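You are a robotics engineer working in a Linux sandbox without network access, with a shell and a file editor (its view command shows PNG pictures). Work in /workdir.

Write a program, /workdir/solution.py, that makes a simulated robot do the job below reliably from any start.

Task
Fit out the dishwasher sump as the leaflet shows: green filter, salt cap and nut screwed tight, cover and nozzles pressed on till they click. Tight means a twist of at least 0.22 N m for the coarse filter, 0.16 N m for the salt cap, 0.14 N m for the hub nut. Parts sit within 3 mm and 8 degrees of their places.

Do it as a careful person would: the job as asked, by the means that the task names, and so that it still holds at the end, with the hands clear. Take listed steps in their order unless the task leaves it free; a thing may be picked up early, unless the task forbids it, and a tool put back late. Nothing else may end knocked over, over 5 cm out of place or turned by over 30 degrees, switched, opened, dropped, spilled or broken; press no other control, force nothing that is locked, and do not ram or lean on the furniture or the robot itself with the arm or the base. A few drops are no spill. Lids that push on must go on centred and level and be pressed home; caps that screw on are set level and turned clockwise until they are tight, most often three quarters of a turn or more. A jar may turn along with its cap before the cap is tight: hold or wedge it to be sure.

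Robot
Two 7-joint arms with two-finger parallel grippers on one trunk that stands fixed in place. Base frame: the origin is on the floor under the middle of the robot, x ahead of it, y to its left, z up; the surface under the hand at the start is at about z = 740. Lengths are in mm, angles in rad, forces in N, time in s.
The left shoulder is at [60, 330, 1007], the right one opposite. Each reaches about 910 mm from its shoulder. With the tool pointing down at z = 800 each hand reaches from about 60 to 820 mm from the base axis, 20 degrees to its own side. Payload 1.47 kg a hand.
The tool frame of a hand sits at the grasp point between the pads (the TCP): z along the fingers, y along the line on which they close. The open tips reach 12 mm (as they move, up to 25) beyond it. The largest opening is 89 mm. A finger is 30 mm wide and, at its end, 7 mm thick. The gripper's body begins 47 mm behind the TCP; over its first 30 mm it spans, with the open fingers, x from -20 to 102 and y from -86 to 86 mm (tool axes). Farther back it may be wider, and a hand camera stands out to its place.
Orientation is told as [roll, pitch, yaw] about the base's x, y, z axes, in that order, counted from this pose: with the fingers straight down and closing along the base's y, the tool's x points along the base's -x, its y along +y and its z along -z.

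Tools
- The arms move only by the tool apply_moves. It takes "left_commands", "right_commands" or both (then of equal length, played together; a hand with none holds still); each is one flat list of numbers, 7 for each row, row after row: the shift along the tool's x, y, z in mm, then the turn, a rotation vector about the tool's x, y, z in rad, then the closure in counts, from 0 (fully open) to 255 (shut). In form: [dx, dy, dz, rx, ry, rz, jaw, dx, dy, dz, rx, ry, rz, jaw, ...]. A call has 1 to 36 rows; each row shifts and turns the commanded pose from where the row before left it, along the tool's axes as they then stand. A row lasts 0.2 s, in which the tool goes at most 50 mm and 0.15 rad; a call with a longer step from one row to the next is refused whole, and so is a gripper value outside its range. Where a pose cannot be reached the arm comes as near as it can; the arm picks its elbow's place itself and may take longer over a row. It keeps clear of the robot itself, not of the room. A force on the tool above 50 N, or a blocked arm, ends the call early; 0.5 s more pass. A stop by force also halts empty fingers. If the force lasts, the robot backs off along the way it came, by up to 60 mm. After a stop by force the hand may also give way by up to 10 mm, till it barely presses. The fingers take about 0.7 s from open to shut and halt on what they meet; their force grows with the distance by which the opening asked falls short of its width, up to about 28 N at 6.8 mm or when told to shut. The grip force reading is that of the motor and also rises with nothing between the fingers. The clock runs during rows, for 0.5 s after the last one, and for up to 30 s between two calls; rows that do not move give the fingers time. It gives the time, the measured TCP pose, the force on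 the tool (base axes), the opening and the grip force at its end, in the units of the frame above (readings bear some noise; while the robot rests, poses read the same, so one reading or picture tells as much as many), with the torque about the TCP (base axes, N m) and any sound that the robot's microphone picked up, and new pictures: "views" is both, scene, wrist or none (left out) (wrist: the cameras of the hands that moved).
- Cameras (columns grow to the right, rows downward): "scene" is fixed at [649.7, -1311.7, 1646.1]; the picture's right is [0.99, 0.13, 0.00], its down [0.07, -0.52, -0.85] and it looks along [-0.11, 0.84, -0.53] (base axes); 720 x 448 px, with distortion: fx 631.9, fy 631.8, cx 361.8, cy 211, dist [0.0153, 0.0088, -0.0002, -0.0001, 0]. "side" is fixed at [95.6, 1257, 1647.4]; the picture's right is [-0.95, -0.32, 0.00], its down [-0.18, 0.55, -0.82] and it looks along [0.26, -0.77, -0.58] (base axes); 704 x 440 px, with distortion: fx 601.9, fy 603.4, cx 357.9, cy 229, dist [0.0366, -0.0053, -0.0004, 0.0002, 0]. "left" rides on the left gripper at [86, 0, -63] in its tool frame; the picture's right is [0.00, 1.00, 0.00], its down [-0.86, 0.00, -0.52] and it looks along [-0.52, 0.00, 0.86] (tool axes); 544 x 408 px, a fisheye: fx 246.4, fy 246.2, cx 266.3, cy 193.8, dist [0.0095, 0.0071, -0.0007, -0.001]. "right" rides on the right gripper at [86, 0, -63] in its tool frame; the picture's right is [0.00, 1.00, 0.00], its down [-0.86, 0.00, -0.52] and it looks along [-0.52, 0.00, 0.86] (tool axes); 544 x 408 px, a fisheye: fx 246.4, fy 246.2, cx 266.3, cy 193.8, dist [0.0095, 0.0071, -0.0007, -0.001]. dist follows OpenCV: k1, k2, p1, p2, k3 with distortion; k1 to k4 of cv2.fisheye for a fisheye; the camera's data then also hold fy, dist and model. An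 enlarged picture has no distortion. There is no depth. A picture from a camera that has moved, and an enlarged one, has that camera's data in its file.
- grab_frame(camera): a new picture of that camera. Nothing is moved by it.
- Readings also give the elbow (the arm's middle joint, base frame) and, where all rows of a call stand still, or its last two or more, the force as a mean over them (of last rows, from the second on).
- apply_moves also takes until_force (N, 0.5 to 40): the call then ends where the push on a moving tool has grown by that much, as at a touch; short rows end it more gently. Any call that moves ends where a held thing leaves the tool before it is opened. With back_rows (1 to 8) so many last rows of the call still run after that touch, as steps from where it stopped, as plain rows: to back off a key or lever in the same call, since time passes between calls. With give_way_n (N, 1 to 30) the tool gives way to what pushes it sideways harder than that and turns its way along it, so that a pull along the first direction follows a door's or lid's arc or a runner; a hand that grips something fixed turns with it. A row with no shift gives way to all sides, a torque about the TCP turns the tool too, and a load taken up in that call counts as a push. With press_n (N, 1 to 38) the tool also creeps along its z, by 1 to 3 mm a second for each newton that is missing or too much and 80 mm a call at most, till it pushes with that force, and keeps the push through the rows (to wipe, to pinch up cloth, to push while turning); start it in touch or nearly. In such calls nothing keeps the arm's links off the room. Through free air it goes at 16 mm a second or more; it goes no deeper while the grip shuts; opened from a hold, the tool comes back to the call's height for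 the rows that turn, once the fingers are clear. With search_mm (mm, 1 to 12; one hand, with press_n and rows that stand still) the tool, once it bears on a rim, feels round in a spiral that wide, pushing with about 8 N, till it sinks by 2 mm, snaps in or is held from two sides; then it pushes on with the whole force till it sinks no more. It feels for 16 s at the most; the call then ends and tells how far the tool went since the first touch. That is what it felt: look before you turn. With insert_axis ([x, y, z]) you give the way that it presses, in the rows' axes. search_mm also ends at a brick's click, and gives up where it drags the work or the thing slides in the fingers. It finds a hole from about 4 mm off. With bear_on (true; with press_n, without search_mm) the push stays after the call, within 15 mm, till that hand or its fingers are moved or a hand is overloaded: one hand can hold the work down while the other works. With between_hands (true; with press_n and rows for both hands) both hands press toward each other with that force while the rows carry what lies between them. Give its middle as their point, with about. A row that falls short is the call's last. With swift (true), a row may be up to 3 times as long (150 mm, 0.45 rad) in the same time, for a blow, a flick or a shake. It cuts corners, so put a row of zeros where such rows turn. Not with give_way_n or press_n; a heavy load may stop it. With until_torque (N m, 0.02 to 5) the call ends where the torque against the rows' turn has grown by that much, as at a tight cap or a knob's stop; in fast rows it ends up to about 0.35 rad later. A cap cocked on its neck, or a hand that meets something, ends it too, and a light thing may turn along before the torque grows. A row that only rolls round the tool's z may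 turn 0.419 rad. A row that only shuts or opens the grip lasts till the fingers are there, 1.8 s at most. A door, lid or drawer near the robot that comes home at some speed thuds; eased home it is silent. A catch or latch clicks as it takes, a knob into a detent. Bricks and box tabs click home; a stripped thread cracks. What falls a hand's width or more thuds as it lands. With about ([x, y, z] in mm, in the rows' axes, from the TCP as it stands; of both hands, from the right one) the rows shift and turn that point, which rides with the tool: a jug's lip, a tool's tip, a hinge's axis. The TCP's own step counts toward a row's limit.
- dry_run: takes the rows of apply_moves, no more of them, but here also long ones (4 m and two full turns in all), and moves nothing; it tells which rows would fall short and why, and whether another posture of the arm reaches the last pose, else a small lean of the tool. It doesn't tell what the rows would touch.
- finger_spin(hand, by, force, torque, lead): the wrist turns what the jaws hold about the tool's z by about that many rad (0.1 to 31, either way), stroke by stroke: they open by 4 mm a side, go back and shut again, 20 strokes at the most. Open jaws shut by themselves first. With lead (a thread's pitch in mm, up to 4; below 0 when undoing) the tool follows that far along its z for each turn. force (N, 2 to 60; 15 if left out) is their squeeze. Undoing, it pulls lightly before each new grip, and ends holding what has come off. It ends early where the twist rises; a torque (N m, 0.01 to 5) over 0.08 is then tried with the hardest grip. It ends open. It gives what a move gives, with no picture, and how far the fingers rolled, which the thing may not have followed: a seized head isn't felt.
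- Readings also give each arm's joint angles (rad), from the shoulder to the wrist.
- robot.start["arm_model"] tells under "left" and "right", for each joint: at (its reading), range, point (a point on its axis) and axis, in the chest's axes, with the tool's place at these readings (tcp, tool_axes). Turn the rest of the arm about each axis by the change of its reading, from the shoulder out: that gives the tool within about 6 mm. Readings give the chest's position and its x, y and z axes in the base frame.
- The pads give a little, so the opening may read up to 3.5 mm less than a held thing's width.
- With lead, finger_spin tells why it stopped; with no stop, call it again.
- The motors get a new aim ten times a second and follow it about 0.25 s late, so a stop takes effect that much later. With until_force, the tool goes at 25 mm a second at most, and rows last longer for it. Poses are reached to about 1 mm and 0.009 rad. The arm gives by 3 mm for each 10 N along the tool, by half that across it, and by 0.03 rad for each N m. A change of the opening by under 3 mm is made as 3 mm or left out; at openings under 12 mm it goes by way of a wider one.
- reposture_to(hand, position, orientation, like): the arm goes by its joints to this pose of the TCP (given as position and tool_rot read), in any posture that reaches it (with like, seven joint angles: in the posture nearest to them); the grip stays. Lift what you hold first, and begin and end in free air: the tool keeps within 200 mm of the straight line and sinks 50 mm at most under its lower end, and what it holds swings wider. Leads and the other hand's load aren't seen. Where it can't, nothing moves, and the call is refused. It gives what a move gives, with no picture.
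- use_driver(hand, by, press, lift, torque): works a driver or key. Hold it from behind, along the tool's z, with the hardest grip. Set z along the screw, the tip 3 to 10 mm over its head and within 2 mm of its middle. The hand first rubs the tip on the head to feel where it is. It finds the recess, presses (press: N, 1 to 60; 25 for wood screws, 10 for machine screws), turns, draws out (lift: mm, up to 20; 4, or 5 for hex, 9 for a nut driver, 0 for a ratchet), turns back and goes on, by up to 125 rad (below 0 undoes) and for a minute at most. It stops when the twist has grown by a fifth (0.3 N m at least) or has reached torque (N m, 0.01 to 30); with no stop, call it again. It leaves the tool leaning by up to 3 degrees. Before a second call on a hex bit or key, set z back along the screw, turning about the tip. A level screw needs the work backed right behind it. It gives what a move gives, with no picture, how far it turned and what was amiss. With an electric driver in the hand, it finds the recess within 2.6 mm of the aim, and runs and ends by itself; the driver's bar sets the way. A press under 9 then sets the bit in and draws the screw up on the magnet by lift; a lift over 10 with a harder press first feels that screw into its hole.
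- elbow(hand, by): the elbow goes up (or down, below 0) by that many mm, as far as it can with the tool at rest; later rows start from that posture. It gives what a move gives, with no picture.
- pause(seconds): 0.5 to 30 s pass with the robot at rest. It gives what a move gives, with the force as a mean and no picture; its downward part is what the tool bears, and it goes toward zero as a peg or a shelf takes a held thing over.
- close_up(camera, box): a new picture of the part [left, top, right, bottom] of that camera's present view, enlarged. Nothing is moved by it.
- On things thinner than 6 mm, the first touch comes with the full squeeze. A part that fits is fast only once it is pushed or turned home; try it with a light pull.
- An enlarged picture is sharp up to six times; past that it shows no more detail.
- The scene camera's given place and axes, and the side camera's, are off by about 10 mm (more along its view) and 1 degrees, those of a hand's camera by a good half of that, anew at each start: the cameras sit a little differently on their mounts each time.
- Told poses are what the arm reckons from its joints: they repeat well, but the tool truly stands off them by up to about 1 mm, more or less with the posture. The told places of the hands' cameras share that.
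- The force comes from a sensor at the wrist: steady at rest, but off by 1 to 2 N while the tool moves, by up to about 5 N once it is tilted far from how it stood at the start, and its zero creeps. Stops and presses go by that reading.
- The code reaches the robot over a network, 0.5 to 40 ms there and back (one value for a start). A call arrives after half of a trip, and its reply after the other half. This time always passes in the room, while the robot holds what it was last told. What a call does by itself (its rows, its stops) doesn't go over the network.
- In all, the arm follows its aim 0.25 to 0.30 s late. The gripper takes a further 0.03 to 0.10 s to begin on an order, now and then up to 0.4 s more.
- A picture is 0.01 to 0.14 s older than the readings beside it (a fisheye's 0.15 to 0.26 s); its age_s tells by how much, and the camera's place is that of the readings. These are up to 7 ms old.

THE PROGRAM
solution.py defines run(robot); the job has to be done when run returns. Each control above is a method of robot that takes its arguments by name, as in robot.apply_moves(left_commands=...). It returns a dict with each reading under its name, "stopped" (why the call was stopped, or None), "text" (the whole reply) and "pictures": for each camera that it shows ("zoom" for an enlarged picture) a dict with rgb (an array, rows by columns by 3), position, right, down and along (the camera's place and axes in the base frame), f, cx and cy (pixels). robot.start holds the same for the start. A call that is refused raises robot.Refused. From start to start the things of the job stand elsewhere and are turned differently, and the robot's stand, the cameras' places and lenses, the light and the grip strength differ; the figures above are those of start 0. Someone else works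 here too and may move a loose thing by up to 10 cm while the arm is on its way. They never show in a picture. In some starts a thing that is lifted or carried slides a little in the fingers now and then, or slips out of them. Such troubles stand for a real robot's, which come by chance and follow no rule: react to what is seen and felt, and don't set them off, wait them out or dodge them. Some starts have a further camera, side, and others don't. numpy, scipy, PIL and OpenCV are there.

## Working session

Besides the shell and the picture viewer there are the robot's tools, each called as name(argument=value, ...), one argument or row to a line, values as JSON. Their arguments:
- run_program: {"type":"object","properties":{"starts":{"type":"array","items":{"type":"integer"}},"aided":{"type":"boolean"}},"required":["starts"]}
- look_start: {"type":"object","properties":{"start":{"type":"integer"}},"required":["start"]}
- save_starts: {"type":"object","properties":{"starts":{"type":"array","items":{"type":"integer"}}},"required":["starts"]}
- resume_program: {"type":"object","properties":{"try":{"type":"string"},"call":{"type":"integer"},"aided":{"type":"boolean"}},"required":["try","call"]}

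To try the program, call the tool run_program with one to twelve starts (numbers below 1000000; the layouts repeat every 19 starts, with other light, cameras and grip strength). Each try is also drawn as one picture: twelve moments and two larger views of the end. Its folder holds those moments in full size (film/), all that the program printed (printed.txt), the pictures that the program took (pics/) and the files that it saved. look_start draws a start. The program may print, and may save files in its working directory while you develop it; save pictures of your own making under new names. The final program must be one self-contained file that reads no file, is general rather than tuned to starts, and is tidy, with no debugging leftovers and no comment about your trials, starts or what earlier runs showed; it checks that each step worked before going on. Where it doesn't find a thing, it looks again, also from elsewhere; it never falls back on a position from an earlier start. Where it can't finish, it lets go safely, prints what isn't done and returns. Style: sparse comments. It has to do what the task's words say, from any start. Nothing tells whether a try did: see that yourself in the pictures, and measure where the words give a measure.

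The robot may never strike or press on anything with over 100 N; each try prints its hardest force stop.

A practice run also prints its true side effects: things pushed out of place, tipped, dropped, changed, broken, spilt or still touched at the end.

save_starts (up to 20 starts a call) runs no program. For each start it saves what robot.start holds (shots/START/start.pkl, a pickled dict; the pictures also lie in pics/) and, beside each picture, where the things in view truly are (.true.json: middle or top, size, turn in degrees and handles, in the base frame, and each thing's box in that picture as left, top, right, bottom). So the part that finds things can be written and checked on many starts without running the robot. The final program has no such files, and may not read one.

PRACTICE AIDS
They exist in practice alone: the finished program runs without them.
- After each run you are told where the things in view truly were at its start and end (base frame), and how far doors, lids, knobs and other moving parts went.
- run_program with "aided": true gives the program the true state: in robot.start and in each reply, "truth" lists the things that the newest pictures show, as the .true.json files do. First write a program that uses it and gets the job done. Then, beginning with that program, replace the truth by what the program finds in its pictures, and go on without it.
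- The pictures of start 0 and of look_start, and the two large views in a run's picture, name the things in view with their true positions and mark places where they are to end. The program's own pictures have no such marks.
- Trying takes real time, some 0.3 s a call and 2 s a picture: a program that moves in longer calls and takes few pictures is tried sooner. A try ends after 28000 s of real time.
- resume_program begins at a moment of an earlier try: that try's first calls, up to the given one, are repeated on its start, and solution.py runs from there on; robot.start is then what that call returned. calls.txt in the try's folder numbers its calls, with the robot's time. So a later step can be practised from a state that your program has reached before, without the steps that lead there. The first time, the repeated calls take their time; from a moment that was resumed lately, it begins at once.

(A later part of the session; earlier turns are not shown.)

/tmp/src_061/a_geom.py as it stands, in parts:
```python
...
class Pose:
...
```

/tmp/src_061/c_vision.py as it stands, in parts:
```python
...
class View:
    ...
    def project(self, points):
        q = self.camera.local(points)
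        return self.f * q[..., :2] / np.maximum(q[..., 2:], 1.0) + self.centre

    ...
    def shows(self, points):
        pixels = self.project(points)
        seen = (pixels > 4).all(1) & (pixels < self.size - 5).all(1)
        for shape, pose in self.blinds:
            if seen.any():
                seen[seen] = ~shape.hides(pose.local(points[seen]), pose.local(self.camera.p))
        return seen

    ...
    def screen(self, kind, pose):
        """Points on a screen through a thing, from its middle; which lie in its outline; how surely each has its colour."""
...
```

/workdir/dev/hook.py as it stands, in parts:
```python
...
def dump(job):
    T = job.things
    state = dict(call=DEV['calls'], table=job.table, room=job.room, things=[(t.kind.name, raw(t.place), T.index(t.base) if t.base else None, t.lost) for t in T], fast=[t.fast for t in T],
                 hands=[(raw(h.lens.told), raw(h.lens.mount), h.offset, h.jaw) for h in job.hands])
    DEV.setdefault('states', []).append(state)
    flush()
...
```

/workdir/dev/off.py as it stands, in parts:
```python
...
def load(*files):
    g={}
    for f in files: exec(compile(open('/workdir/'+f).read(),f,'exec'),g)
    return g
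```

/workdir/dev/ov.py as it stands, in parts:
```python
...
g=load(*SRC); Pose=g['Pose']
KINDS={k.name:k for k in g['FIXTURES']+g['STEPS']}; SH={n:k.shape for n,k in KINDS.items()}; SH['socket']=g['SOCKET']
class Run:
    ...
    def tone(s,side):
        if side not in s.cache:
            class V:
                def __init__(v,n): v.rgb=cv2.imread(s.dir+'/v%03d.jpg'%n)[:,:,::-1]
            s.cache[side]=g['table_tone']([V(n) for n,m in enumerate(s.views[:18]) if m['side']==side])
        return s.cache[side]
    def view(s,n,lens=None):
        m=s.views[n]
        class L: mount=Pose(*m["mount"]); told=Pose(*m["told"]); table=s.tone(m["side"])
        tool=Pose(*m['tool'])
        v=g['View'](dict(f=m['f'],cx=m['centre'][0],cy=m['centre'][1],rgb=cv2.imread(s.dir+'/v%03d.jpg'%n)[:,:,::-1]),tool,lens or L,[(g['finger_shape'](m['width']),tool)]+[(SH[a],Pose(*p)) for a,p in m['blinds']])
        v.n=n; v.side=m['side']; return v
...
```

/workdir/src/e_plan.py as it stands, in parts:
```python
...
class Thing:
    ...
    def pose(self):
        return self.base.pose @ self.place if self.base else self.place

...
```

View /tmp/o.png

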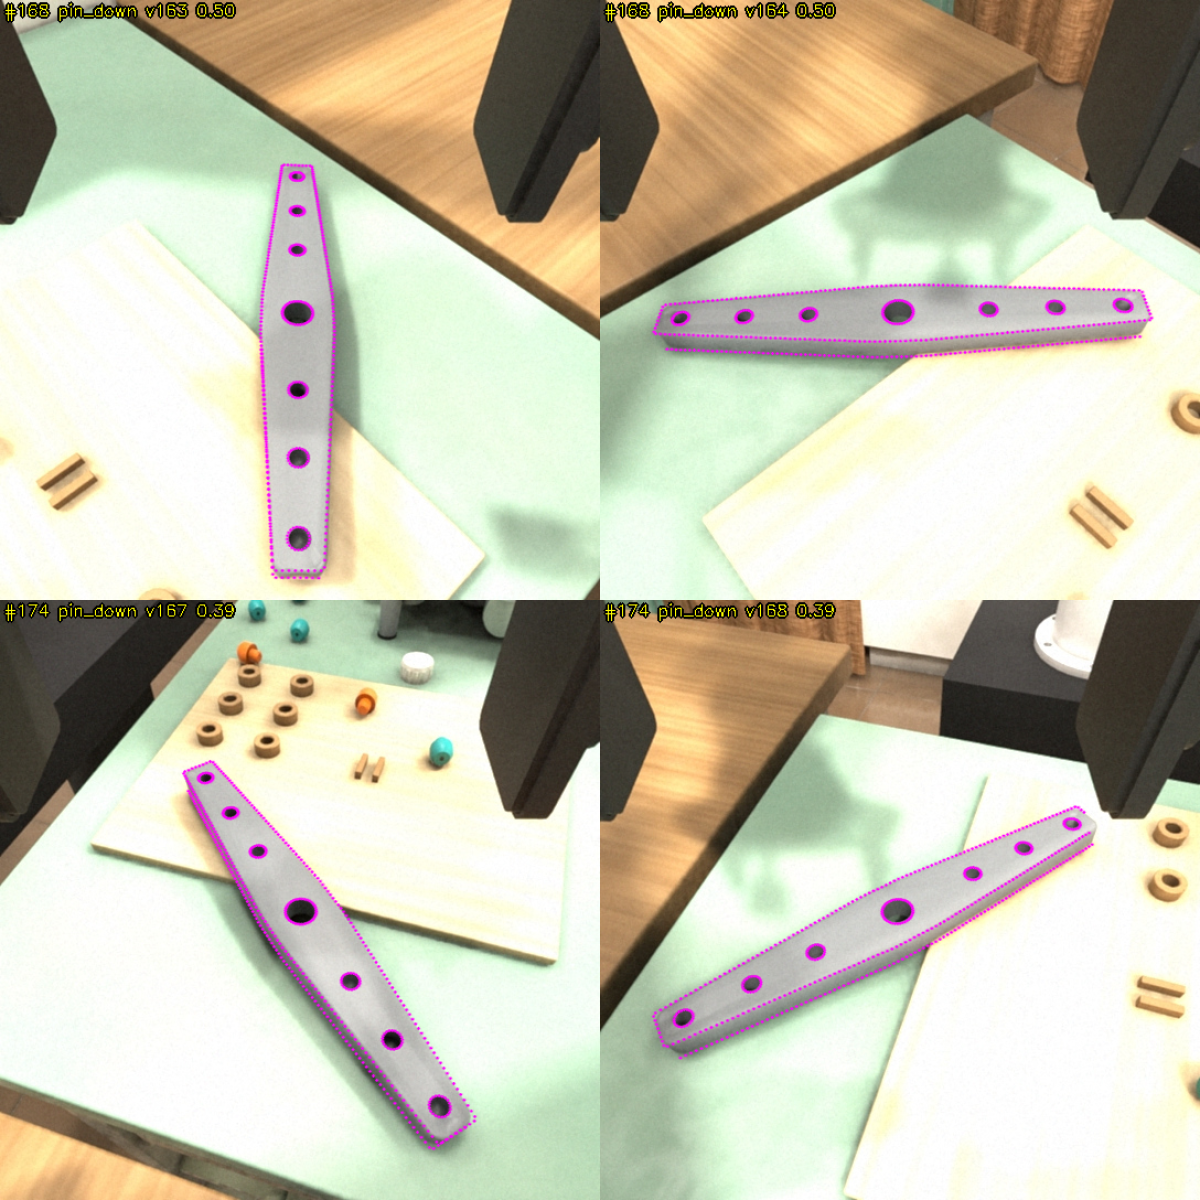

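```bash
cd /workdir; cat src/b_parts.py; cat dev/ov.py; cat dev/st.py; ls -d runs/*/ | wc -l; ls runs/*/dev.pkl | wc -l; df -h /workdir | tail -1
```

```text
# ---------------------------------------------------------------- the things, in mm from each one's underside

TABLE, FURNITURE, BOARD, DECK = 740.0, 1060.0, 8.0, 60.0
WELL, DRAIN, PUMP, NECK, TOWER = (-55, -25), (92, -55), (36, -55), (82, 42), (0, 48)
SOCKETS = {"teal": (-55, 55, -95, 95), "orange": (-135, 135)}


class Kind:
    """What a thing looks like, and for a part how it is held and where it goes.

    folds: its symmetry about z (0 if round). tilts: the leans at which it comes to rest, the usual one first.
    grip: (width, height of the fingertips). waist: (width, height) where it can be pinched when it lies.
    seat: (x, y, z) on what bears it. entry: the height over its seat at which the two meet.
    thread: (pitch, turns, the twist that it needs, the twist that it is given).
    """

    def __init__(self, name, colour, shape, folds=0, tilts=(0,), grip=None, waist=None, seat=None, entry=0,
                 thread=None, clicks=False):
        self.name, self.colour, self.shape, self.folds, self.tilts = name, colour, shape, folds, np.radians(tilts)
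        self.grip, self.waist, self.seat, self.entry, self.thread, self.clicks = grip, waist, seat, entry, thread, clicks
        self.height = shape.corners[-1, 2]


def rounded(a, b, r):
    return [(sx * (a - r) + r * np.cos(t), sy * (b - r) + r * np.sin(t))
            for k, (sx, sy) in enumerate([(1, 1), (-1, 1), (-1, -1), (1, -1)])
            for t in np.linspace(k, k + 1, 5) * np.pi / 2]


def peg(r, height, bevel, at=(0, 0, 0)):
    return Turned([(0, 0), (r, 0), (r, height - bevel), (r - bevel, height), (0, height)], at)


def cap(bore, depth, outside):
    return Turned([(0, depth), (bore, depth), (bore, 0), *outside, (0, outside[-1][1])])


def tube(inner, outer, height, at):
    return Turned([(inner, 0), (outer, 0), (outer, height), (inner, height)], at)


SUMP = Kind("sump", "grey", folds=1, shape=Shape(
    [Slab(rounded(124.6, 89.8, 20), DECK - 10, DECK, posts=False),
     tube(17.5, 20, 8, (*PUMP, DECK)), peg(2.5, 13, 0.7, (*PUMP, DECK)), tube(20.7, 24.2, 15, (*NECK, DECK)),
     Turned([(0, 0), (20, 0), (16, 40), (9, 40), (9, 69.5), (7.5, 71), (0, 71)], (*TOWER, DECK)),
     peg(3, 8, 1.2, (-107, -62, DECK)), peg(3, 8, 1.2, (-3, 12, DECK))],
    [(*WELL, DECK, 28.1), (*DRAIN, DECK, 10.3)], step=3, bulk=[block((36, -100), (22, 34), 0, 45)]))
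UNDERSIDE = Kind("sump's underside", "grey", Shape(
    [peg(r, DECK, 1, (*at, 0)) for r, at in [(34, WELL), (26, PUMP), (16, DRAIN), (28, NECK), (22, TOWER)]
     + [(10, at) for at in itertools.product((-108, 108), (-73, 73))]], step=10, bulk=SUMP.shape.bulk))
LEAFLET = Kind("leaflet", "print", folds=1, shape=Shape(
    [block((50, 0), (100, 412), 0, 1)], step=6,
    bulk=[block((d + 6, 0), (12, 470), 0, min(272, 1.62 * d + 22)) for d in range(0, 200, 12)]))
RAIL_BOARD = Kind("board with rails", "wood", folds=1, shape=Shape(
    [block((0, 0), (320, 260), 0, BOARD)] + [block((100, y), (80, 8), BOARD, 15) for y in (70, -10)], step=5))
COLLAR_BOARD = Kind("board with collars", "wood", folds=1, shape=Shape(
    [block((0, 0), (320, 260), 0, BOARD)] + [tube(6, 10, 10, (x, y, BOARD)) for x in (-75, -125) for y in (5, 50, 95)],
    step=5, bulk=[peg(14, 7, 0.5, (10, 5, BOARD))]))

VALVE = Kind("check valve", "red", Shape([Turned([(0, 0), (8.6, 0), (10, 1.4), (10, 10), (13, 10), (13, 12), (6.5, 15),
                                                  (6.5, 26.5), (5, 28), (0, 28)])], step=1.5),
             tilts=(0, 114, 71, 180), grip=(13, 16), waist=(26, 11), seat=(*DRAIN, 50), entry=10)
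IMPELLER = Kind("impeller", "grey", Shape([Turned([(2.8, 0), (16, 0), (16, 2), (6, 2), (6, 19.4), (5.4, 20), (2.8, 20)])]
                                          + [block((10.25, 0), (10.5, 2), 2, 12, k * TAU / 6) for k in range(6)], step=1.5),
                folds=6, tilts=(0, 90, 140), grip=(12, 13), waist=(32, 6), seat=(*PUMP, DECK), entry=13)
COVER = Kind("pump cover", "grey", Shape([cap(20.3, 22, [(23.4, 0), (23.4, 22.4), (22.4, 25)])]),
             tilts=(0, 90, 180), grip=(47, 11), waist=(47, 12), seat=(*PUMP, 60.5), entry=20, clicks=True)
SALT_CAP = Kind("salt cap", "blue", Shape([cap(24.2, 15, [(28.5, 0), (28.5, 16.5), (27, 18)])]),
                tilts=(0, 90, 180), grip=(57, 6), waist=(57, 9), seat=(*NECK, DECK), entry=15, thread=(4, 1.5, 0.16, 0.25))
PLATE = Kind("sieve plate", "grey", Shape([block((0, 0), (120, 92), 0, 1.8), block((44, 0), (3.4, 35.5), 1.8, 18),
                                           block((-44, 0), (3.4, 35.5), 1.8, 18)],
                                          [(0, 0, 1.8, 28.2), (52, 37, 1.8, 3.8), (-52, -37, 1.8, 3.8)], step=3),
             folds=2, grip=(4, 5), seat=(*WELL, DECK), entry=8)
FINE_FILTER = Kind("fine filter", "grey", Shape([Turned([(24.4, 0), (25.8, 0), (27, 1.5), (27, 49.2), (31, 49.2), (31, 51.3),
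                                                         (27.5, 51.3), (27.5, 60), (24.4, 60)])], step=2.5),
                   tilts=(0, 85, 180), grip=(55, 52), waist=(54, 29), seat=(*WELL, 13), entry=49)
COARSE_FILTER = Kind("coarse filter", "green", Shape([Turned([(0, 0), (21.6, 0), (23.6, 3.8), (23.6, 40.4), (27.5, 40.4),
                                                              (27.5, 43.7), (20, 43.7), (20, 3), (0, 3)]),
                                                      block((0, 0), (48.4, 8), 43.7, 60)], step=2.5),
                     folds=2, tilts=(0, 85, 145, 180), grip=(8, 46), waist=(47, 22), seat=(*WELL, 34), entry=39,
                     thread=(4, 0.77, 0.22, 0.42))
RING = Kind("bearing ring", "yellow", Shape([Turned([(9.4, 0), (15.5, 0), (16, 0.5), (16, 4.5), (15.5, 5), (9.4, 5)])],
                                            step=1.5), grip=(32, 0.5), seat=(*TOWER, 100), entry=31)
SPRAY_ARM = Kind("spray arm", "grey", Shape([Slab([(149, -11.5), (149, 11.5), (15, 22), (-15, 22), (-149, 11.5),
                                                   (-149, -11.5), (-15, -22), (15, -22)], 0, 16, posts=False)],
                                            [(0, 0, 16, 9.35)] + [(x, 0, 16, 5.2) for x in sum(SOCKETS.values(), ())], step=3),
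                 folds=2, grip=(45, 2.5), seat=(*TOWER, 105), entry=26)
NUT = Kind("hub nut", "grey", Shape([cap(9.3, 13, [(13.4, 0), (15, 1.6), (15, 13), (13.9, 16)])], step=1.5),
           tilts=(0, 90, 180), grip=(30, 4.5), waist=(30, 8), seat=(*TOWER, 121), entry=10, thread=(2, 4.5, 0.14, 0.24))
TEAL, ORANGE = (Kind(f"{colour} nozzle", colour, Shape([Turned([(0, 0), (3.8, 0), (5, 1.2), (5, 9), (9, 9), (9, 18), (6, 22),
                                                                (0, 22)])], step=1.2),
                     tilts=(90, 64, 0, 180), waist=(18, 13.5), seat=(0, 0, 7), entry=9, clicks=True) for colour in SOCKETS)

SOCKET = Shape([], [(0, 0, 9, 5.2)])

FIXTURES = [SUMP, LEAFLET, COLLAR_BOARD, RAIL_BOARD]
HOLLOW = [COVER, SALT_CAP, FINE_FILTER, NUT]
NOZZLES = {TEAL: SOCKETS["teal"], ORANGE: SOCKETS["orange"]}
STEPS = [VALVE, IMPELLER, COVER, SALT_CAP, PLATE, FINE_FILTER, COARSE_FILTER, RING, SPRAY_ARM, NUT] + 4 * [TEAL] + 2 * [ORANGE]
"""ov.py run out [-c cols] [-s size] items... ; item = fit number (all its views) or vN (bare view) or fN:k"""
import sys; from off import *; import cv2; from mont import mont
SRC=('src/a_geom.py','src/b_parts.py','src/c_vision.py','src/c2_spot.py','src/d_arm.py','src/e_plan.py','src/f_robot.py','src/g_job.py')
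g=load(*SRC); Pose=g['Pose']
KINDS={k.name:k for k in g['FIXTURES']+g['STEPS']}; SH={n:k.shape for n,k in KINDS.items()}; SH['socket']=g['SOCKET']
class Run:
    def __init__(s,name):
        s.dir=sorted(glob.glob('/workdir/runs/'+name+'*'))[-1]; s.__dict__.update(pickle.load(open(s.dir+'/dev.pkl','rb'))); s.cache={}
    def tone(s,side):
        if side not in s.cache:
            class V:
                def __init__(v,n): v.rgb=cv2.imread(s.dir+'/v%03d.jpg'%n)[:,:,::-1]
            s.cache[side]=g['table_tone']([V(n) for n,m in enumerate(s.views[:18]) if m['side']==side])
        return s.cache[side]
    def view(s,n,lens=None):
        m=s.views[n]
        class L: mount=Pose(*m["mount"]); told=Pose(*m["told"]); table=s.tone(m["side"])
        tool=Pose(*m['tool'])
        v=g['View'](dict(f=m['f'],cx=m['centre'][0],cy=m['centre'][1],rgb=cv2.imread(s.dir+'/v%03d.jpg'%n)[:,:,::-1]),tool,lens or L,[(g['finger_shape'](m['width']),tool)]+[(SH[a],Pose(*p)) for a,p in m['blinds']])
        v.n=n; v.side=m['side']; return v
def draw(v,items,text=''):
    im=v.rgb[:,:,::-1].copy()
    for shape,pose in items:
        P,_=v.edges(shape,pose)
        for u in v.project(pose(P)): cv2.circle(im,tuple(int(x) for x in u*16),12,(255,0,255),-1,cv2.LINE_AA,4)
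    im=cv2.rotate(im,cv2.ROTATE_180)
    cv2.putText(im,text,(3,14),0,0.5,(0,0,0),3);cv2.putText(im,text,(3,14),0,0.5,(0,255,255),1)
    return im
if __name__=='__main__':
    a=sys.argv[1:]; r=Run(a[0]); out=a[1]; a=a[2:]; kw=dict(cols=4)
    while a[0].startswith('-'):
        kw[{'-c':'cols','-s':'size'}[a[0]]]=int(a[1]); a=a[2:]
    ims=[]
    for it in a:
        if it[0]=='v':
            lo,_,hi=it[1:].partition('-'); ims+=[draw(r.view(n),[],'v%d'%n) for n in range(int(lo),int(hi or lo)+1)]
        else:
            f=r.fits[int(it.split(':')[0])]; vs=f['views'] if ':' not in it else [f['views'][int(it.split(':')[1])]]
            ims+=[draw(r.view(n),[(SH[f['name']],Pose(*f['pose']))],'#%s %s v%d %.2f'%(it,f['by'],n,f['score'])) for n in vs]
    mont(ims,out,label=False,**kw)
from ov import *
np.set_printoptions(precision=1,suppress=True,linewidth=200)
def job(name,k=-1):
    r=Run(name); s=r.states[k]
    class Rb: start=r.start
    J=g['Job'](Rb); J.table=s['table']; J.room=s.get('room',740); J.unknown=740
    J.things=[g['Thing'](KINDS[n],Pose(*p)) for n,p,_,_ in s['things']]
    for t,(_,_,b,lost) in zip(J.things,s['things']): t.base,t.lost=None if b is None else J.things[b],lost
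    for h,(told,mount,offset,jaw) in zip(J.hands,s['hands']): h.lens.mount=Pose(*mount)
    return r,J
def topview(J,out,stances=(),box=(150,950,-700,700),scale=1):
    t=J.terrain().plain; im=cv2.applyColorMap(np.clip((t-735)*1.7,0,255).astype(np.uint8),cv2.COLORMAP_TURBO)
    for s in stances:
        for P in np.concatenate(s.nets()): im[int(P[0]-120),int(P[1]+800)]=255
    im=im[box[0]-120:box[1]-120,box[2]+800:box[3]+800][::-1,::-1]
    cv2.imwrite(out,cv2.resize(im,None,fx=scale,fy=scale,interpolation=cv2.INTER_NEAREST))
globals().update({k:v for k,v in g.items() if not k.startswith('__') and k not in ('run',)})
def layout(n):
    st,table,things=pickle.load(open('/workdir/dev/lay%d.pkl'%n,'rb'))
    class Rb: start=st
    J=Job(Rb); J.table=table; J.unknown=740; J.things=[Thing(KINDS[k],Pose(p,R)) for k,p,R in things]
    return J
206
105
/dev/vda        252G   15G   67G  19% /
```

```bash
cd /workdir; cat > dev/marg.py <<'EOF'
from ov import *
import collections
rows=collections.defaultdict(list)
for d in sorted(glob.glob('/workdir/runs/0[56]*/dev.pkl')):
    name=d.split('/')[-2]
    try: r=pickle.load(open(d,'rb'))
    except Exception: continue
    F=r['fits']
    last={}
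    for i,f in enumerate(F):
        if f['by']=='pin_down':
            k=tuple(f['views'])
            if k not in last or f['score']>F[last[k]]['score']: last[k]=i
    for k,i in last.items(): rows[F[i]['name']].append((F[i]['score'],name,i))
for n,v in rows.items():
    s=np.array(sorted(x[0] for x in v))
    print(n,len(s),'hist',np.histogram(s,[0,.3,.45,.56,.62,.7,.8,.9,2])[0])
pickle.dump(dict(rows),open('/tmp/marg.pkl','wb'))
for n in ('spray arm','sieve plate','impeller','hub nut','fine filter','pump cover'):
    print(n,[(round(a,2),b[:3]+b[9:],c) for a,b,c in sorted(rows[n]) if .45<a<.72 and not b.startswith('069_start193')][:14])
EOF
./py dev/marg.py
```

```text
teal nozzle 229 hist [  9   0   2   2   9   1   4 202]
orange nozzle 125 hist [25 13  5  0  1  0  0 81]
check valve 44 hist [ 1  0  0  0  0  0  0 43]
impeller 33 hist [ 1  0  0  0  0  2  0 30]
pump cover 38 hist [ 1  0  0  0  0  0  1 36]
salt cap 34 hist [ 0  0  0  0  0  0  0 34]
sieve plate 43 hist [ 6  1  0  0  0  3  1 32]
fine filter 80 hist [ 4 18 21  1  2 11 21  2]
coarse filter 36 hist [ 1  0  0  0  0  0  1 34]
bearing ring 31 hist [ 2  0  0  0  0  0  7 22]
spray arm 91 hist [44  9 13  1  3  7 10  4]
hub nut 35 hist [ 0  0  0  0  0  0  0 35]
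spray arm [(np.float64(0.61), '069195', 143), (np.float64(0.65), '069196', 148), (np.float64(0.67), '066188', 161), (np.float64(0.68), '069194', 176), (np.float64(0.71), '066184', 137), (np.float64(0.71), '060162', 227)]
sieve plate []
impeller [(np.float64(0.71), '069194', 48)]
hub nut []
fine filter [(np.float64(0.45), '069194', 105), (np.float64(0.47), '064183', 300), (np.float64(0.47), '064183', 260), (np.float64(0.47), '060158', 195), (np.float64(0.47), '064183', 222), (np.float64(0.48), '064183', 189), (np.float64(0.48), '064183', 155), (np.float64(0.49), '060158', 278), (np.float64(0.49), '066187', 98), (np.float64(0.49), '064183', 291), (np.float64(0.49), '064183', 242), (np.float64(0.51), '064183', 280), (np.float64(0.51), '064183', 125), (np.float64(0.51), '060158', 306)]
pump cover []
```

```bash
cd /workdir; cat > dev/marg2.py <<'EOF'
from ov import *
from scipy import ndimage
rows=pickle.load(open('/tmp/marg.pkl','rb'))
n=sys.argv[1]; kind=KINDS[n]; runs={}
seen=collections.Counter() if False else {}
for s,name,i in sorted(rows[n]):
    key=(name,round(s,1)); seen[key]=seen.get(key,0)+1
    if seen[key]>2 or s<0.12: continue
    r=runs.get(name) or runs.setdefault(name,Run(name)); f=r.fits[i]; pose=Pose(*f['pose']); V=[r.view(k) for k in f['views']]
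    _,ag=g['fit'](kind.shape,pose,V,(0.3,))
    out=[]
    for v in V:
        P,ins,sh=v.screen(kind,pose)
        px=np.rint(v.project(P+pose(kind.shape.centre))).astype(int); rgb=cv2.GaussianBlur(v.rgb,(0,0),1)[px[:,1],px[:,0]].astype(float)
        blown=np.interp(rgb.max(1),[232,248],[0,1]); s2=sh*(1-blown)
        out.append((sh@ins/(np.maximum(sh,ins).sum()+1), s2@ins/(np.maximum(s2,ins).sum()+1), sh[ins].mean() if ins.any() else 0, np.median(rgb[ins].mean(1)) if ins.any() else 0, np.median(rgb[~ins].mean(1))))
    o=np.mean(out,0)
    print('%.2f %s %4d ag %.2f ov %.2f unblown %.2f inside %.2f lum %3.0f/%3.0f'%(s,name[:3]+'_'+name[9:],i,ag,*o),f['pose'][0].round())
EOF
./py dev/marg2.py "spray arm"; ./py dev/marg2.py "fine filter"
```

```text
0.16 069_193  338 ag 0.10 ov 0.17 unblown 0.17 inside 0.47 lum 162/148 [430.  66. 833.]
0.16 060_165  332 ag 0.08 ov 0.19 unblown 0.19 inside 0.51 lum 129/125 [575.  54. 852.]
0.16 069_193  234 ag 0.08 ov 0.19 unblown 0.20 inside 0.54 lum 136/144 [427.  89. 805.]
0.17 060_165  248 ag 0.10 ov 0.18 unblown 0.19 inside 0.43 lum 122/120 [534. -86. 791.]
0.29 060_165  379 ag 0.14 ov 0.26 unblown 0.26 inside 0.89 lum 110/125 [672.  -1. 805.]
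0.30 060_165  352 ag 0.17 ov 0.25 unblown 0.25 inside 0.96 lum 102/130 [622.  -4. 813.]
0.35 060_165  247 ag 0.20 ov 0.31 unblown 0.32 inside 0.89 lum 100/118 [626.  -7. 805.]
0.36 069_193  311 ag 0.36 ov 0.17 unblown 0.73 inside 0.87 lum 178/241 [ 455. -411.  746.]
0.37 060_165  328 ag 0.24 ov 0.27 unblown 0.27 inside 0.94 lum  87/109 [622.  -4. 813.]
0.39 069_193  174 ag 0.40 ov 0.17 unblown 0.68 inside 0.90 lum 193/244 [ 455. -412.  747.]
0.45 069_193  206 ag 0.40 ov 0.20 unblown 0.68 inside 0.87 lum 181/236 [ 455. -412.  746.]
0.46 069_193  276 ag 0.43 ov 0.19 unblown 0.66 inside 0.85 lum 190/239 [ 455. -412.  746.]
0.61 069_195  143 ag 0.42 ov 0.39 unblown 0.65 inside 0.85 lum 162/205 [ 395. -613.  744.]
0.65 069_196  148 ag 0.48 ov 0.38 unblown 0.38 inside 0.87 lum 118/148 [ 374. -450.  747.]
0.67 066_188  161 ag 0.41 ov 0.53 unblown 0.62 inside 0.79 lum 155/207 [ 622. -488.  748.]
0.68 069_194  176 ag 0.48 ov 0.42 unblown 0.58 inside 0.65 lum 142/212 [ 619. -486.  748.]
0.71 066_184  137 ag 0.48 ov 0.48 unblown 0.48 inside 0.87 lum 110/159 [ 547. -456.  746.]
0.71 060_162  227 ag 0.46 ov 0.52 unblown 0.52 inside 0.91 lum 109/152 [ 498. -320.  755.]
0.74 060_157  171 ag 0.45 ov 0.60 unblown 0.64 inside 0.87 lum 152/179 [ 396. -612.  744.]
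0.76 069_200  144 ag 0.48 ov 0.57 unblown 0.57 inside 0.88 lum 103/135 [ 471. -428.  748.]
0.77 064_240  131 ag 0.56 ov 0.44 unblown 0.66 inside 0.89 lum 154/213 [ 494. -419.  748.]
0.78 066_187  140 ag 0.60 ov 0.37 unblown 0.82 inside 0.91 lum 167/224 [ 563. -510.  748.]
0.78 060_163  152 ag 0.62 ov 0.34 unblown 0.63 inside 0.77 lum 148/200 [ 562. -542.  748.]
0.80 064_221  131 ag 0.52 ov 0.59 unblown 0.62 inside 0.84 lum 136/182 [ 496. -419.  748.]
0.83 060_165  194 ag 0.48 ov 0.70 unblown 0.70 inside 0.92 lum  93/124 [ 548. -457.  746.]
0.84 066_186  149 ag 0.48 ov 0.73 unblown 0.79 inside 0.86 lum 157/194 [ 563. -366.  746.]
0.85 060_162  219 ag 0.56 ov 0.59 unblown 0.60 inside 0.91 lum 111/144 [ 473. -427.  749.]
0.85 069_197  139 ag 0.52 ov 0.68 unblown 0.68 inside 0.90 lum 110/143 [ 671. -346.  748.]
0.86 069_198  120 ag 0.54 ov 0.63 unblown 0.64 inside 0.92 lum 102/139 [ 441. -405.  748.]
0.86 060_160  117 ag 0.57 ov 0.58 unblown 0.61 inside 0.86 lum 102/135 [ 440. -405.  748.]
0.87 060_166  151 ag 0.61 ov 0.55 unblown 0.61 inside 0.87 lum 102/148 [ 587. -392.  749.]
0.90 066_192  151 ag 0.49 ov 0.82 unblown 0.82 inside 0.89 lum  92/134 [ 584. -437.  745.]
0.90 066_185  137 ag 0.51 ov 0.79 unblown 0.79 inside 0.86 lum 108/146 [ 587. -392.  747.]
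0.93 066_191  139 ag 0.53 ov 0.81 unblown 0.81 inside 0.88 lum 117/160 [ 529. -435.  748.]
0.95 069_199  125 ag 0.57 ov 0.76 unblown 0.77 inside 0.82 lum 116/159 [ 602. -412.  740.]
1.01 066_190  134 ag 0.61 ov 0.80 unblown 0.82 inside 0.89 lum 120/173 [ 538. -347.  748.]
1.04 064_202  125 ag 0.65 ov 0.80 unblown 0.80 inside 0.89 lum 110/158 [ 496. -419.  748.]
0.18 060_158  267 ag 0.12 ov 0.16 unblown 0.13 inside 0.19 lum 209/198 [ 177. -570.  763.]
0.25 060_158  300 ag 0.10 ov 0.31 unblown 0.29 inside 0.37 lum 114/116 [769. 261. 763.]
0.27 060_158  263 ag 0.12 ov 0.30 unblown 0.30 inside 0.56 lum 146/149 [ 824. -156.  762.]
0.29 064_183  270 ag 0.14 ov 0.26 unblown 0.26 inside 0.31 lum 132/174 [ 398. -396.  778.]
0.31 064_183  199 ag 0.14 ov 0.35 unblown 0.35 inside 0.44 lum 174/148 [ 464. -109.  828.]
0.33 060_158  219 ag 0.17 ov 0.33 unblown 0.33 inside 0.53 lum 152/146 [486. 100. 832.]
0.37 064_183  135 ag 0.09 ov 0.55 unblown 0.55 inside 0.75 lum 143/159 [528. -42. 835.]
0.37 060_158  224 ag 0.17 ov 0.42 unblown 0.42 inside 0.50 lum 168/194 [ 319. -397.  779.]
0.38 060_158  233 ag 0.10 ov 0.55 unblown 0.55 inside 0.84 lum 126/142 [447.  41. 830.]
0.38 064_183  227 ag 0.14 ov 0.48 unblown 0.48 inside 0.76 lum 123/163 [519. -64. 830.]
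0.44 069_194  109 ag 0.61 ov 0.14 unblown 0.04 inside 0.14 lum 126/196 [573. 345. 748.]
0.45 069_194  105 ag 0.56 ov 0.15 unblown 0.04 inside 0.17 lum 139/205 [573. 346. 748.]
0.47 064_183  300 ag 0.27 ov 0.38 unblown 0.38 inside 0.57 lum 125/120 [724. 643. 759.]
0.47 064_183  260 ag 0.23 ov 0.49 unblown 0.49 inside 0.93 lum 108/127 [498.  26. 832.]
0.47 060_158  195 ag 0.14 ov 0.66 unblown 0.58 inside 0.84 lum 176/168 [477. -70. 817.]
0.49 060_158  278 ag 0.23 ov 0.49 unblown 0.45 inside 0.77 lum 110/130 [ 642. -104.  764.]
0.49 066_187   98 ag 0.33 ov 0.33 unblown 0.00 inside 0.35 lum 239/201 [409. 350. 738.]
0.56 064_183  232 ag 0.28 ov 0.63 unblown 0.63 inside 0.95 lum 180/149 [619.  98. 826.]
0.57 060_158  160 ag 0.32 ov 0.52 unblown 0.50 inside 0.83 lum 163/157 [366. -94. 828.]
0.64 069_194  132 ag 0.51 ov 0.16 unblown 0.04 inside 0.18 lum 139/191 [501. 181. 748.]
0.67 060_158  144 ag 0.41 ov 0.53 unblown 0.49 inside 0.92 lum 127/140 [374. -73. 830.]
0.70 069_194  121 ag 0.59 ov 0.10 unblown 0.05 inside 0.11 lum 124/190 [573. 344. 748.]
0.71 060_158  134 ag 0.46 ov 0.51 unblown 0.47 inside 0.94 lum 130/139 [367. -69. 828.]
0.71 060_166  106 ag 0.46 ov 0.50 unblown 0.44 inside 0.55 lum 113/160 [480. 532. 746.]
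0.73 062_189   83 ag 0.54 ov 0.38 unblown 0.23 inside 0.45 lum 116/208 [466. 418. 746.]
0.75 060_161  117 ag 0.55 ov 0.42 unblown 0.39 inside 0.49 lum  97/173 [473. 568. 746.]
0.75 060_158  150 ag 0.50 ov 0.51 unblown 0.43 inside 0.91 lum 162/180 [429. -37. 829.]
0.76 069_199   88 ag 0.57 ov 0.41 unblown 0.37 inside 0.43 lum  88/181 [474. 568. 747.]
0.77 066_186  105 ag 0.55 ov 0.43 unblown 0.43 inside 0.49 lum  84/ 96 [320. 545. 743.]
0.78 066_187  100 ag 0.58 ov 0.41 unblown 0.31 inside 0.43 lum 112/159 [419. 477. 740.]
0.79 060_157  109 ag 0.58 ov 0.42 unblown 0.22 inside 0.47 lum 108/170 [419. 428. 739.]
0.80 064_240   89 ag 0.57 ov 0.45 unblown 0.25 inside 0.47 lum 123/195 [483. 234. 748.]
0.81 060_160   81 ag 0.56 ov 0.50 unblown 0.36 inside 0.52 lum 106/145 [393. 577. 740.]
0.82 064_183   98 ag 0.58 ov 0.47 unblown 0.47 inside 0.48 lum  86/126 [484. 235. 748.]
0.82 069_197   98 ag 0.57 ov 0.50 unblown 0.40 inside 0.51 lum 120/179 [539. 538. 747.]
0.82 066_191   96 ag 0.60 ov 0.44 unblown 0.27 inside 0.45 lum 127/171 [393. 247. 748.]
0.83 069_200   91 ag 0.59 ov 0.47 unblown 0.47 inside 0.59 lum  98/128 [303. 406. 745.]
0.83 060_165  129 ag 0.57 ov 0.50 unblown 0.34 inside 0.52 lum 115/141 [602. 528. 744.]
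0.83 069_193   99 ag 0.59 ov 0.50 unblown 0.38 inside 0.51 lum 124/152 [424. 524. 744.]
0.83 060_162  168 ag 0.59 ov 0.48 unblown 0.33 inside 0.55 lum 113/158 [302. 408. 745.]
0.84 062_170   89 ag 0.63 ov 0.41 unblown 0.39 inside 0.42 lum 115/160 [465. 418. 746.]
0.85 060_163  115 ag 0.64 ov 0.41 unblown 0.26 inside 0.47 lum 112/170 [421. 424. 740.]
0.86 066_188  113 ag 0.63 ov 0.47 unblown 0.23 inside 0.48 lum 128/169 [455. 178. 748.]
0.86 060_166  115 ag 0.61 ov 0.50 unblown 0.40 inside 0.51 lum 106/163 [527. 288. 748.]
0.87 069_195   92 ag 0.63 ov 0.48 unblown 0.40 inside 0.50 lum 103/167 [419. 428. 740.]
0.87 060_158  123 ag 0.64 ov 0.45 unblown 0.44 inside 0.54 lum 111/143 [287. 186. 744.]
0.88 066_184   97 ag 0.62 ov 0.53 unblown 0.37 inside 0.55 lum 126/160 [602. 529. 744.]
0.88 069_196  106 ag 0.64 ov 0.48 unblown 0.42 inside 0.53 lum 102/139 [288. 185. 744.]
0.89 066_185   92 ag 0.60 ov 0.56 unblown 0.42 inside 0.59 lum 126/154 [481. 530. 747.]
0.89 066_192  110 ag 0.66 ov 0.46 unblown 0.33 inside 0.48 lum 103/167 [437. 527. 748.]
0.89 064_202   85 ag 0.62 ov 0.53 unblown 0.36 inside 0.55 lum 117/155 [483. 236. 748.]
0.89 066_190   96 ag 0.63 ov 0.51 unblown 0.35 inside 0.52 lum 109/178 [507. 549. 747.]
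0.90 064_221   87 ag 0.68 ov 0.44 unblown 0.40 inside 0.45 lum  92/140 [484. 235. 748.]
0.90 060_162  181 ag 0.69 ov 0.44 unblown 0.43 inside 0.92 lum  73/123 [420.  19. 801.]
0.95 069_198   84 ag 0.70 ov 0.50 unblown 0.47 inside 0.52 lum  91/123 [393. 576. 740.]
```

```bash
cd /workdir; ./py dev/ov.py 069_start194 /tmp/o.png -c 4 -s 330 105 121 132; grep -n "fine filter" runs/069_start194/log.txt | cut -c1-170 | head -50; cat > /tmp/t.py <<'EOF'
from ov import *
r=Run('069_start194'); print(r.tone('left'), r.tone('right'))
for n in r.fits[105]['views']:
    v=r.view(n); k=KINDS['fine filter']; pose=Pose(*r.fits[105]['pose']); P,ins,sh=v.screen(k,pose)
    px=np.rint(v.project(P+pose(k.shape.centre))).astype(int); c=g['chroma'](v.rgb)[px[:,1],px[:,0]]-v.lens.table+np.array([.125,.165])
    print(np.percentile(c[ins],[10,25,50,75,90],axis=0).round(2).T, np.median(c[~ins],0))
EOF
./py /tmp/t.py
```

```text
79: 110  154.6     fit#14 spot fine filter v [4, 3, 2] score 0.74 [573.25 343.56 746.98] tilt 0.8>73 yaw -90.0 moved [-0.63 -0.06 -1.02] [ -0.78  -0.41 -89.98]
550: 510  707.2 ===== fine filter cpu 114
551: 510  707.2 > study left fine filter
554: 516  715.6     fit#101 pin_down fine filter v [93, 94] score 0.45 [572.58 345.25 747.95] tilt 1.1>-25 yaw 0.0 moved [-0.26  1.08  0.97] [ 1.91  0.83 89.99]
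555: 516  715.6     fit#102 pin_down fine filter v [93, 94] score 0.45 [572.73 345.21 747.96] tilt 0.9>-27 yaw -90.0 moved [-0.23  1.05  0.98] [ 1.15  0.54 -0.  ]
556: 516  715.6     fit#103 pin_down fine filter v [93, 94] score 0.45 [573.49 345.69 748.03] tilt 0.9>-87 yaw 0.0 moved [0.15 1.29 1.05] [ 1.5  -0.25 89.99]
557: 516  715.6     fit#104 pin_down fine filter v [93, 94] score 0.31 [559.64 289.01 774.79] tilt 87.0>72 yaw 127.5 moved [-7.52 -1.55 -1.67] [-51.51  76.93  60.19]
558: 516  715.6     fit#105 pin_down fine filter v [93, 94] score 0.45 [573.47 345.76 748.02] tilt 0.9>-87 yaw 11.5 moved [-0.02  0.04 -0.01] [ 0.08 -0.17 11.46]
560: 516  715.6 > search fine filter
563: 522  724.1     fit#106 spot fine filter v [96, 95] score 0.49 [572.86 344.67 747.37] tilt 0.9>-5 yaw 0.6 moved [-0.68  0.64 -0.64] [0.07 0.85 0.59]
564: 522  724.1 > study left fine filter
567: 528  731.3     fit#107 pin_down fine filter v [97, 98] score 0.44 [572.69 344.48 748.  ] tilt 0.6>14 yaw -0.0 moved [-0.31 -0.08  0.64] [-0.23 -0.25 -0.59]
568: 528  731.3     fit#108 pin_down fine filter v [97, 98] score 0.44 [572.71 344.45 748.01] tilt 0.6>17 yaw 0.6 moved [-0.29 -0.09  0.64] [-0.24 -0.27  0.  ]
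569: 528  731.3     fit#109 pin_down fine filter v [97, 98] score 0.44 [572.68 344.5  747.99] tilt 0.6>12 yaw 1.6 moved [-0.31 -0.06  0.63] [-0.19 -0.25  0.97]
570: 528  731.3     fit#110 pin_down fine filter v [97, 98] score 0.20 [573.42 341.29 812.39] tilt 172.1>-103 yaw -90.2 moved [-3.01  5.08  4.68] [ 122.09 -122.78    6.35
571: 528  731.3     fit#111 pin_down fine filter v [97, 98] score 0.44 [572.7  344.48 748.  ] tilt 0.6>14 yaw -9.9 moved [ 0.01 -0.02  0.  ] [ -0.14  -0.04 -11.46]
596: 585  793.1     fit#112 spot fine filter v [103, 102, 101] score 0.87 [573.37 343.66 747.77] tilt 0.6>65 yaw -17.6 moved [-0.47 -0.04 -0.23] [ -0.62   0.18 -17.56]
597: 585  793.1     fit#113 spot fine filter v [103, 106, 102] score 0.07 [630.74 216.83 783.7 ] tilt 94.7>179 yaw -8.5 moved [ 2.85 -2.64  3.22] [-132.2     1.9   121.73
598: 585  793.1     fit#114 spot fine filter v [107, 102] score 0.64 [814.33 136.01 760.88] tilt 81.2>-7 yaw 10.7 moved [ 3.74 -1.7  -4.52] [ 7.1  80.86 -3.59]
599: 585  793.1     fit#115 spot fine filter v [110] score 0.54 [ 717.03 -506.74  751.98] tilt 83.4>-2 yaw -0.3 moved [  2.82   0.4  -22.61] [ 1.32 83.44 -1.22]
600: 585  793.1     fit#116 spot fine filter v [107, 116] score 0.31 [712.29  89.22 779.24] tilt 88.9>-99 yaw -126.0 moved [-4.53  1.61  9.8 ] [ 74.93  64.35 -77.02]
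601: 585  793.1     fit#117 spot fine filter v [103, 100, 102] score 0.18 [511.86 399.74 766.32] tilt 88.0>-35 yaw 9.1 moved [ 2.42  0.55 -2.67] [ 28.18  84.48 -26.25]
602: 585  793.1     fit#118 spot fine filter v [110, 111] score 0.50 [ 715.49 -474.05  762.56] tilt 83.5>2 yaw -68.1 moved [  3.29   0.73 -12.06] [-13.44  82.63 -12.6 ]
603: 585  793.1     fit#119 spot fine filter v [116] score 0.53 [729.9  -63.17 831.99] tilt 92.6>-145 yaw 31.4 moved [ 1.24  1.8  -1.47] [ 110.21   34.21 -105.22]
604: 585  793.1     fit#120 spot fine filter v [116, 111] score 0.53 [ 705.03 -150.53  830.53] tilt 82.4>0 yaw -32.6 moved [2.77 1.52 4.69] [-3.57 82.32 -3.93]
605: 585  793.1 > study left fine filter
610: 593  812.0     fit#121 pin_down fine filter v [117, 118] score 0.70 [573.35 344.16 748.13] tilt 0.5>36 yaw -0.0 moved [0.02 0.35 0.36] [ 0.4   0.23 17.56]
611: 593  812.0     fit#122 pin_down fine filter v [117, 118] score 0.70 [573.32 344.19 748.13] tilt 0.5>29 yaw -17.6 moved [0.02 0.36 0.36] [ 0.34  0.15 -0.  ]
612: 593  812.0     fit#123 pin_down fine filter v [117, 118] score 0.70 [573.34 344.16 748.13] tilt 0.5>36 yaw -10.2 moved [0.02 0.35 0.36] [0.34 0.16 7.32]
613: 593  812.0     fit#124 right_way_round fine filter v [117, 118] score 0.59 [573.35 344.14 748.15] tilt 0.5>42 yaw -0.0 moved [0.   0.   0.01] [-0.05 -0.01  0.  ]
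614: 593  812.0     fit#125 right_way_round fine filter v [117, 118] score 0.42 [573.06 344.86 809.06] tilt 179.7>-146 yaw 1.3 moved [-0.62  0.47  0.93] [ 0.11 -0.12  1.2
615: 593  812.0     fit#126 settle fine filter v [117, 118] score 0.59 [573.78 344.3  748.04] tilt 0.2>123 yaw -0.1 moved [0.19 0.08 0.04] [-0.16 -0.1  -0.14]
618: 593  812.0 > settings  fine filter
620: 593  812.0 > dislodge fine filter 
621: 593  812.0 > detour fine filter 
623: 593  812.0 > pick fine filter <left cost 0.0 [573.65 344.51 821.6 ] tilt 0.2>123 yaw 119.9 w 55+14 q [-0.01  0.34 -0.02  2.05  0.01  0.75 -1.09]>
629: 600  825.3     fit#127 pick fine filter v [119] score 0.63 [573.39 344.61 747.94] tilt 0.3>8 yaw 0.0 moved [-0.2   0.25 -0.1 ] [0.12 0.37 0.19]
639: 608  838.1 > study left fine filter
643: 615  845.2     fit#128 pin_down fine filter v [120, 121] score 0.63 [501.19 181.37 747.75] tilt 0.1>145 yaw -29.9 moved [ 0.48  0.06 -0.29] [-0.42 -0.42 -0.  ]
644: 615  845.2     fit#129 pin_down fine filter v [120, 121] score 0.63 [501.19 181.37 747.75] tilt 0.1>145 yaw -29.9 moved [ 0.48  0.06 -0.29] [-0.42 -0.42 -0.  ]
645: 615  845.2     fit#130 pin_down fine filter v [120, 121] score 0.64 [501.19 181.29 747.75] tilt 0.1>116 yaw -0.0 moved [ 0.48  0.02 -0.29] [-0.4  -0.49 29.86]
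646: 615  845.2     fit#131 pin_down fine filter v [120, 121] score 0.39 [497.29 173.21 753.81] tilt 10.0>-22 yaw 2.6 moved [1.36 4.07 5.35] [3.93 9.2  2.22]
647: 615  845.2     fit#132 pin_down fine filter v [120, 121] score 0.64 [501.24 181.29 747.76] tilt 0.1>133 yaw 168.5 moved [-0.01  0.    0.01] [ -0.22   0.3  168.54]
648: 615  845.2     fit#133 right_way_round fine filter v [120, 121] score 0.51 [501.21 181.41 747.74] tilt 0.1>-177 yaw 168.5 moved [-0.02  0.06 -0.01] [0.11 0.01 0.  ]
649: 615  845.2     fit#134 right_way_round fine filter v [120, 121] score 0.34 [499.81 182.3  807.71] tilt 179.1>-46 yaw 168.5 moved [-1.06  0.63 -0.05] [-0.51 -0.5  -0.
650: 615  845.2     fit#135 settle fine filter v [120, 121] score 0.51 [501.24 181.51 747.75] tilt 0.2>-145 yaw 168.7 moved [-0.02  0.12 -0.25] [ 0.09 -0.13  0.19]
652: 615  845.2 > settings  fine filter
654: 615  845.2 > pick fine filter <right cost 0.5 [501.07 181.4  821.3 ] tilt 0.2>-145 yaw 18.7 w 55+14 q [ 0.86  0.87 -0.    1.17 -0.    1.1  -2.61]>
662: 624  865.3     fit#136 pick fine filter v [122] score 0.69 [501.19 181.37 747.47] tilt 0.7>172 yaw 168.3 moved [-0.36 -0.04 -0.28] [-0.19 -0.61 -0.4 ]
665: 628  869.3     fit#137 check_grip fine filter v [123] score 0.68 [501.06 181.61 781.59] tilt 0.9>152 yaw 168.1 moved [ 0.31  0.42 -0.18] [-0.26  0.02 -0.23]
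[0.1032874584197998, 0.046411752700805664] [0.06312131881713867, 0.14360523223876953]
[[-0.06  0.01  0.02  0.03  0.08]
 [ 0.12  0.19  0.23  0.31  0.36]] [0.06246638 0.27813319]
[[-0.04  0.    0.02  0.04  0.23]
 [ 0.12  0.2   0.24  0.31  0.36]] [0.02449965 0.24464301]
```

View /tmp/o.png

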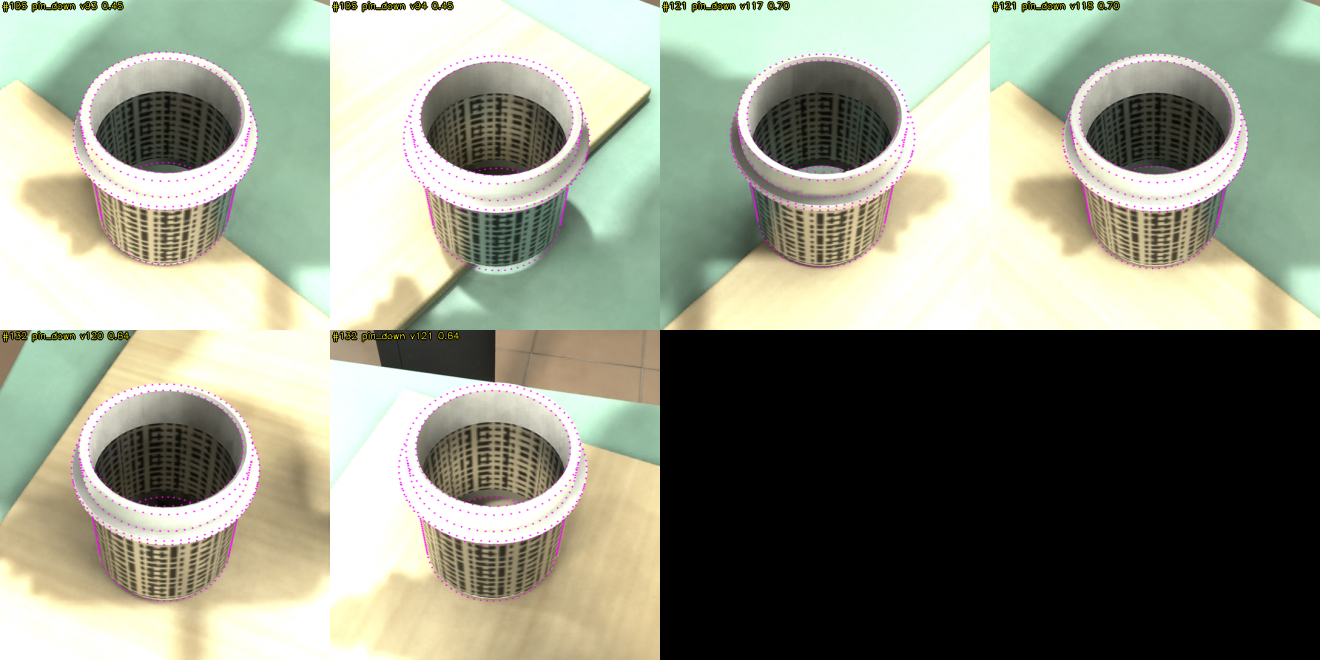

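```bash
cd /workdir; cat > /tmp/t.py <<'EOF'
from ov import *
def tone2(ims,lim):
    T=np.concatenate([g['chroma'](im)[::6,::6][im[::6,::6].max(2)<lim] for im in ims])
    lo,hi=np.percentile(T[:,0],[70,90]); return np.median(T[(T[:,0]>=lo)&(T[:,0]<=hi)],0), len(T)
out=[]
for d in sorted(glob.glob('/workdir/runs/0[56]*/dev.pkl')):
    name=d.split('/')[-2]; r=Run(name)
    if len(r.views)<30 or r.views[0]['call']>20: continue
    for side in ('left','right'):
        ims=[cv2.imread(r.dir+'/v%03d.jpg'%n)[:,:,::-1] for n,m in enumerate(r.views[:18]) if m['side']==side]
        (a,n),(b,m)=tone2(ims,256),tone2(ims,245)
        # the sump's deck in this hand's calibration views
        ks=[k for k,m_ in enumerate(r.views) if 'calibrate' in m_['by'] and m_['side']==side][:3]
        sump=[Pose(*p) for nme,p,_,_ in r.states[0]['things'] if nme=='sump'][0]; C=[]
        for k in ks:
            v=r.view(k); P=sump(np.array([[x,y,60] for x in np.arange(-100,-30,6) for y in np.arange(30,70,6)],float)); P=P[v.shows(P)]
            px=np.rint(v.project(P)).astype(int); C.append(g['chroma'](v.rgb)[px[:,1],px[:,0]])
        c=np.median(np.concatenate(C),0)
        out.append((name,side,a,b,1-m/n,c))
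out.sort(key=lambda o:-np.abs(o[2]-o[3]).max())
for o in out[:10]: print(o[0],o[1],o[2].round(2),o[3].round(2),'blown %.2f'%o[4],'deck',o[5].round(2))
for k in (2,3):
    D=np.array([o[5]-o[k]+[.125,.165] for o in out]); print(len(D),D.mean(0).round(3),D.std(0).round(3),D.min(0).round(2),D.max(0).round(2))
print([(o[0],o[1],o[2].round(2),o[3].round(2),o[5].round(2)) for o in out if o[0]=='069_start194'])
EOF
./py /tmp/t.py
```

```text
069_start194 left [0.1  0.05] [0.03 0.08] blown 0.47 deck [ 0.04 -0.  ]
059_start155 right [0.08 0.06] [0.1 0.1] blown 0.54 deck [-0.   -0.02]
057_start143 right [0.12 0.13] [0.14 0.16] blown 0.49 deck [0.   0.04]
066_start187 left [0.12 0.13] [0.14 0.15] blown 0.27 deck [0.   0.03]
053_start118 left [0.12 0.08] [0.14 0.1 ] blown 0.31 deck [0. 0.]
066_start188 left [0.12 0.13] [0.14 0.15] blown 0.37 deck [-0.    0.01]
050_start111 left [0.11 0.1 ] [0.13 0.12] blown 0.26 deck [ 0.   -0.01]
058_start153 right [0.13 0.08] [0.14 0.09] blown 0.41 deck [ 0.   -0.02]
053_start125 left [0.14 0.16] [0.15 0.16] blown 0.30 deck [-0.    0.02]
057_start149 left [0.11 0.1 ] [0.12 0.11] blown 0.18 deck [-0.01  0.  ]
130 [-0.015  0.042] [0.021 0.022] [-0.05 -0.01] [0.07 0.12]
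130 [-0.018  0.039] [0.023 0.02 ] [-0.06 -0.01] [0.14 0.09]
[('069_start194', 'left', array([0.1 , 0.05], dtype=float32), array([0.03, 0.08], dtype=float32), array([ 0.04, -0.  ], dtype=float32)), ('069_start194', 'right', array([0.06, 0.14], dtype=float32), array([0.07, 0.15], dtype=float32), array([-0.04,  0.06], dtype=float32))]
```

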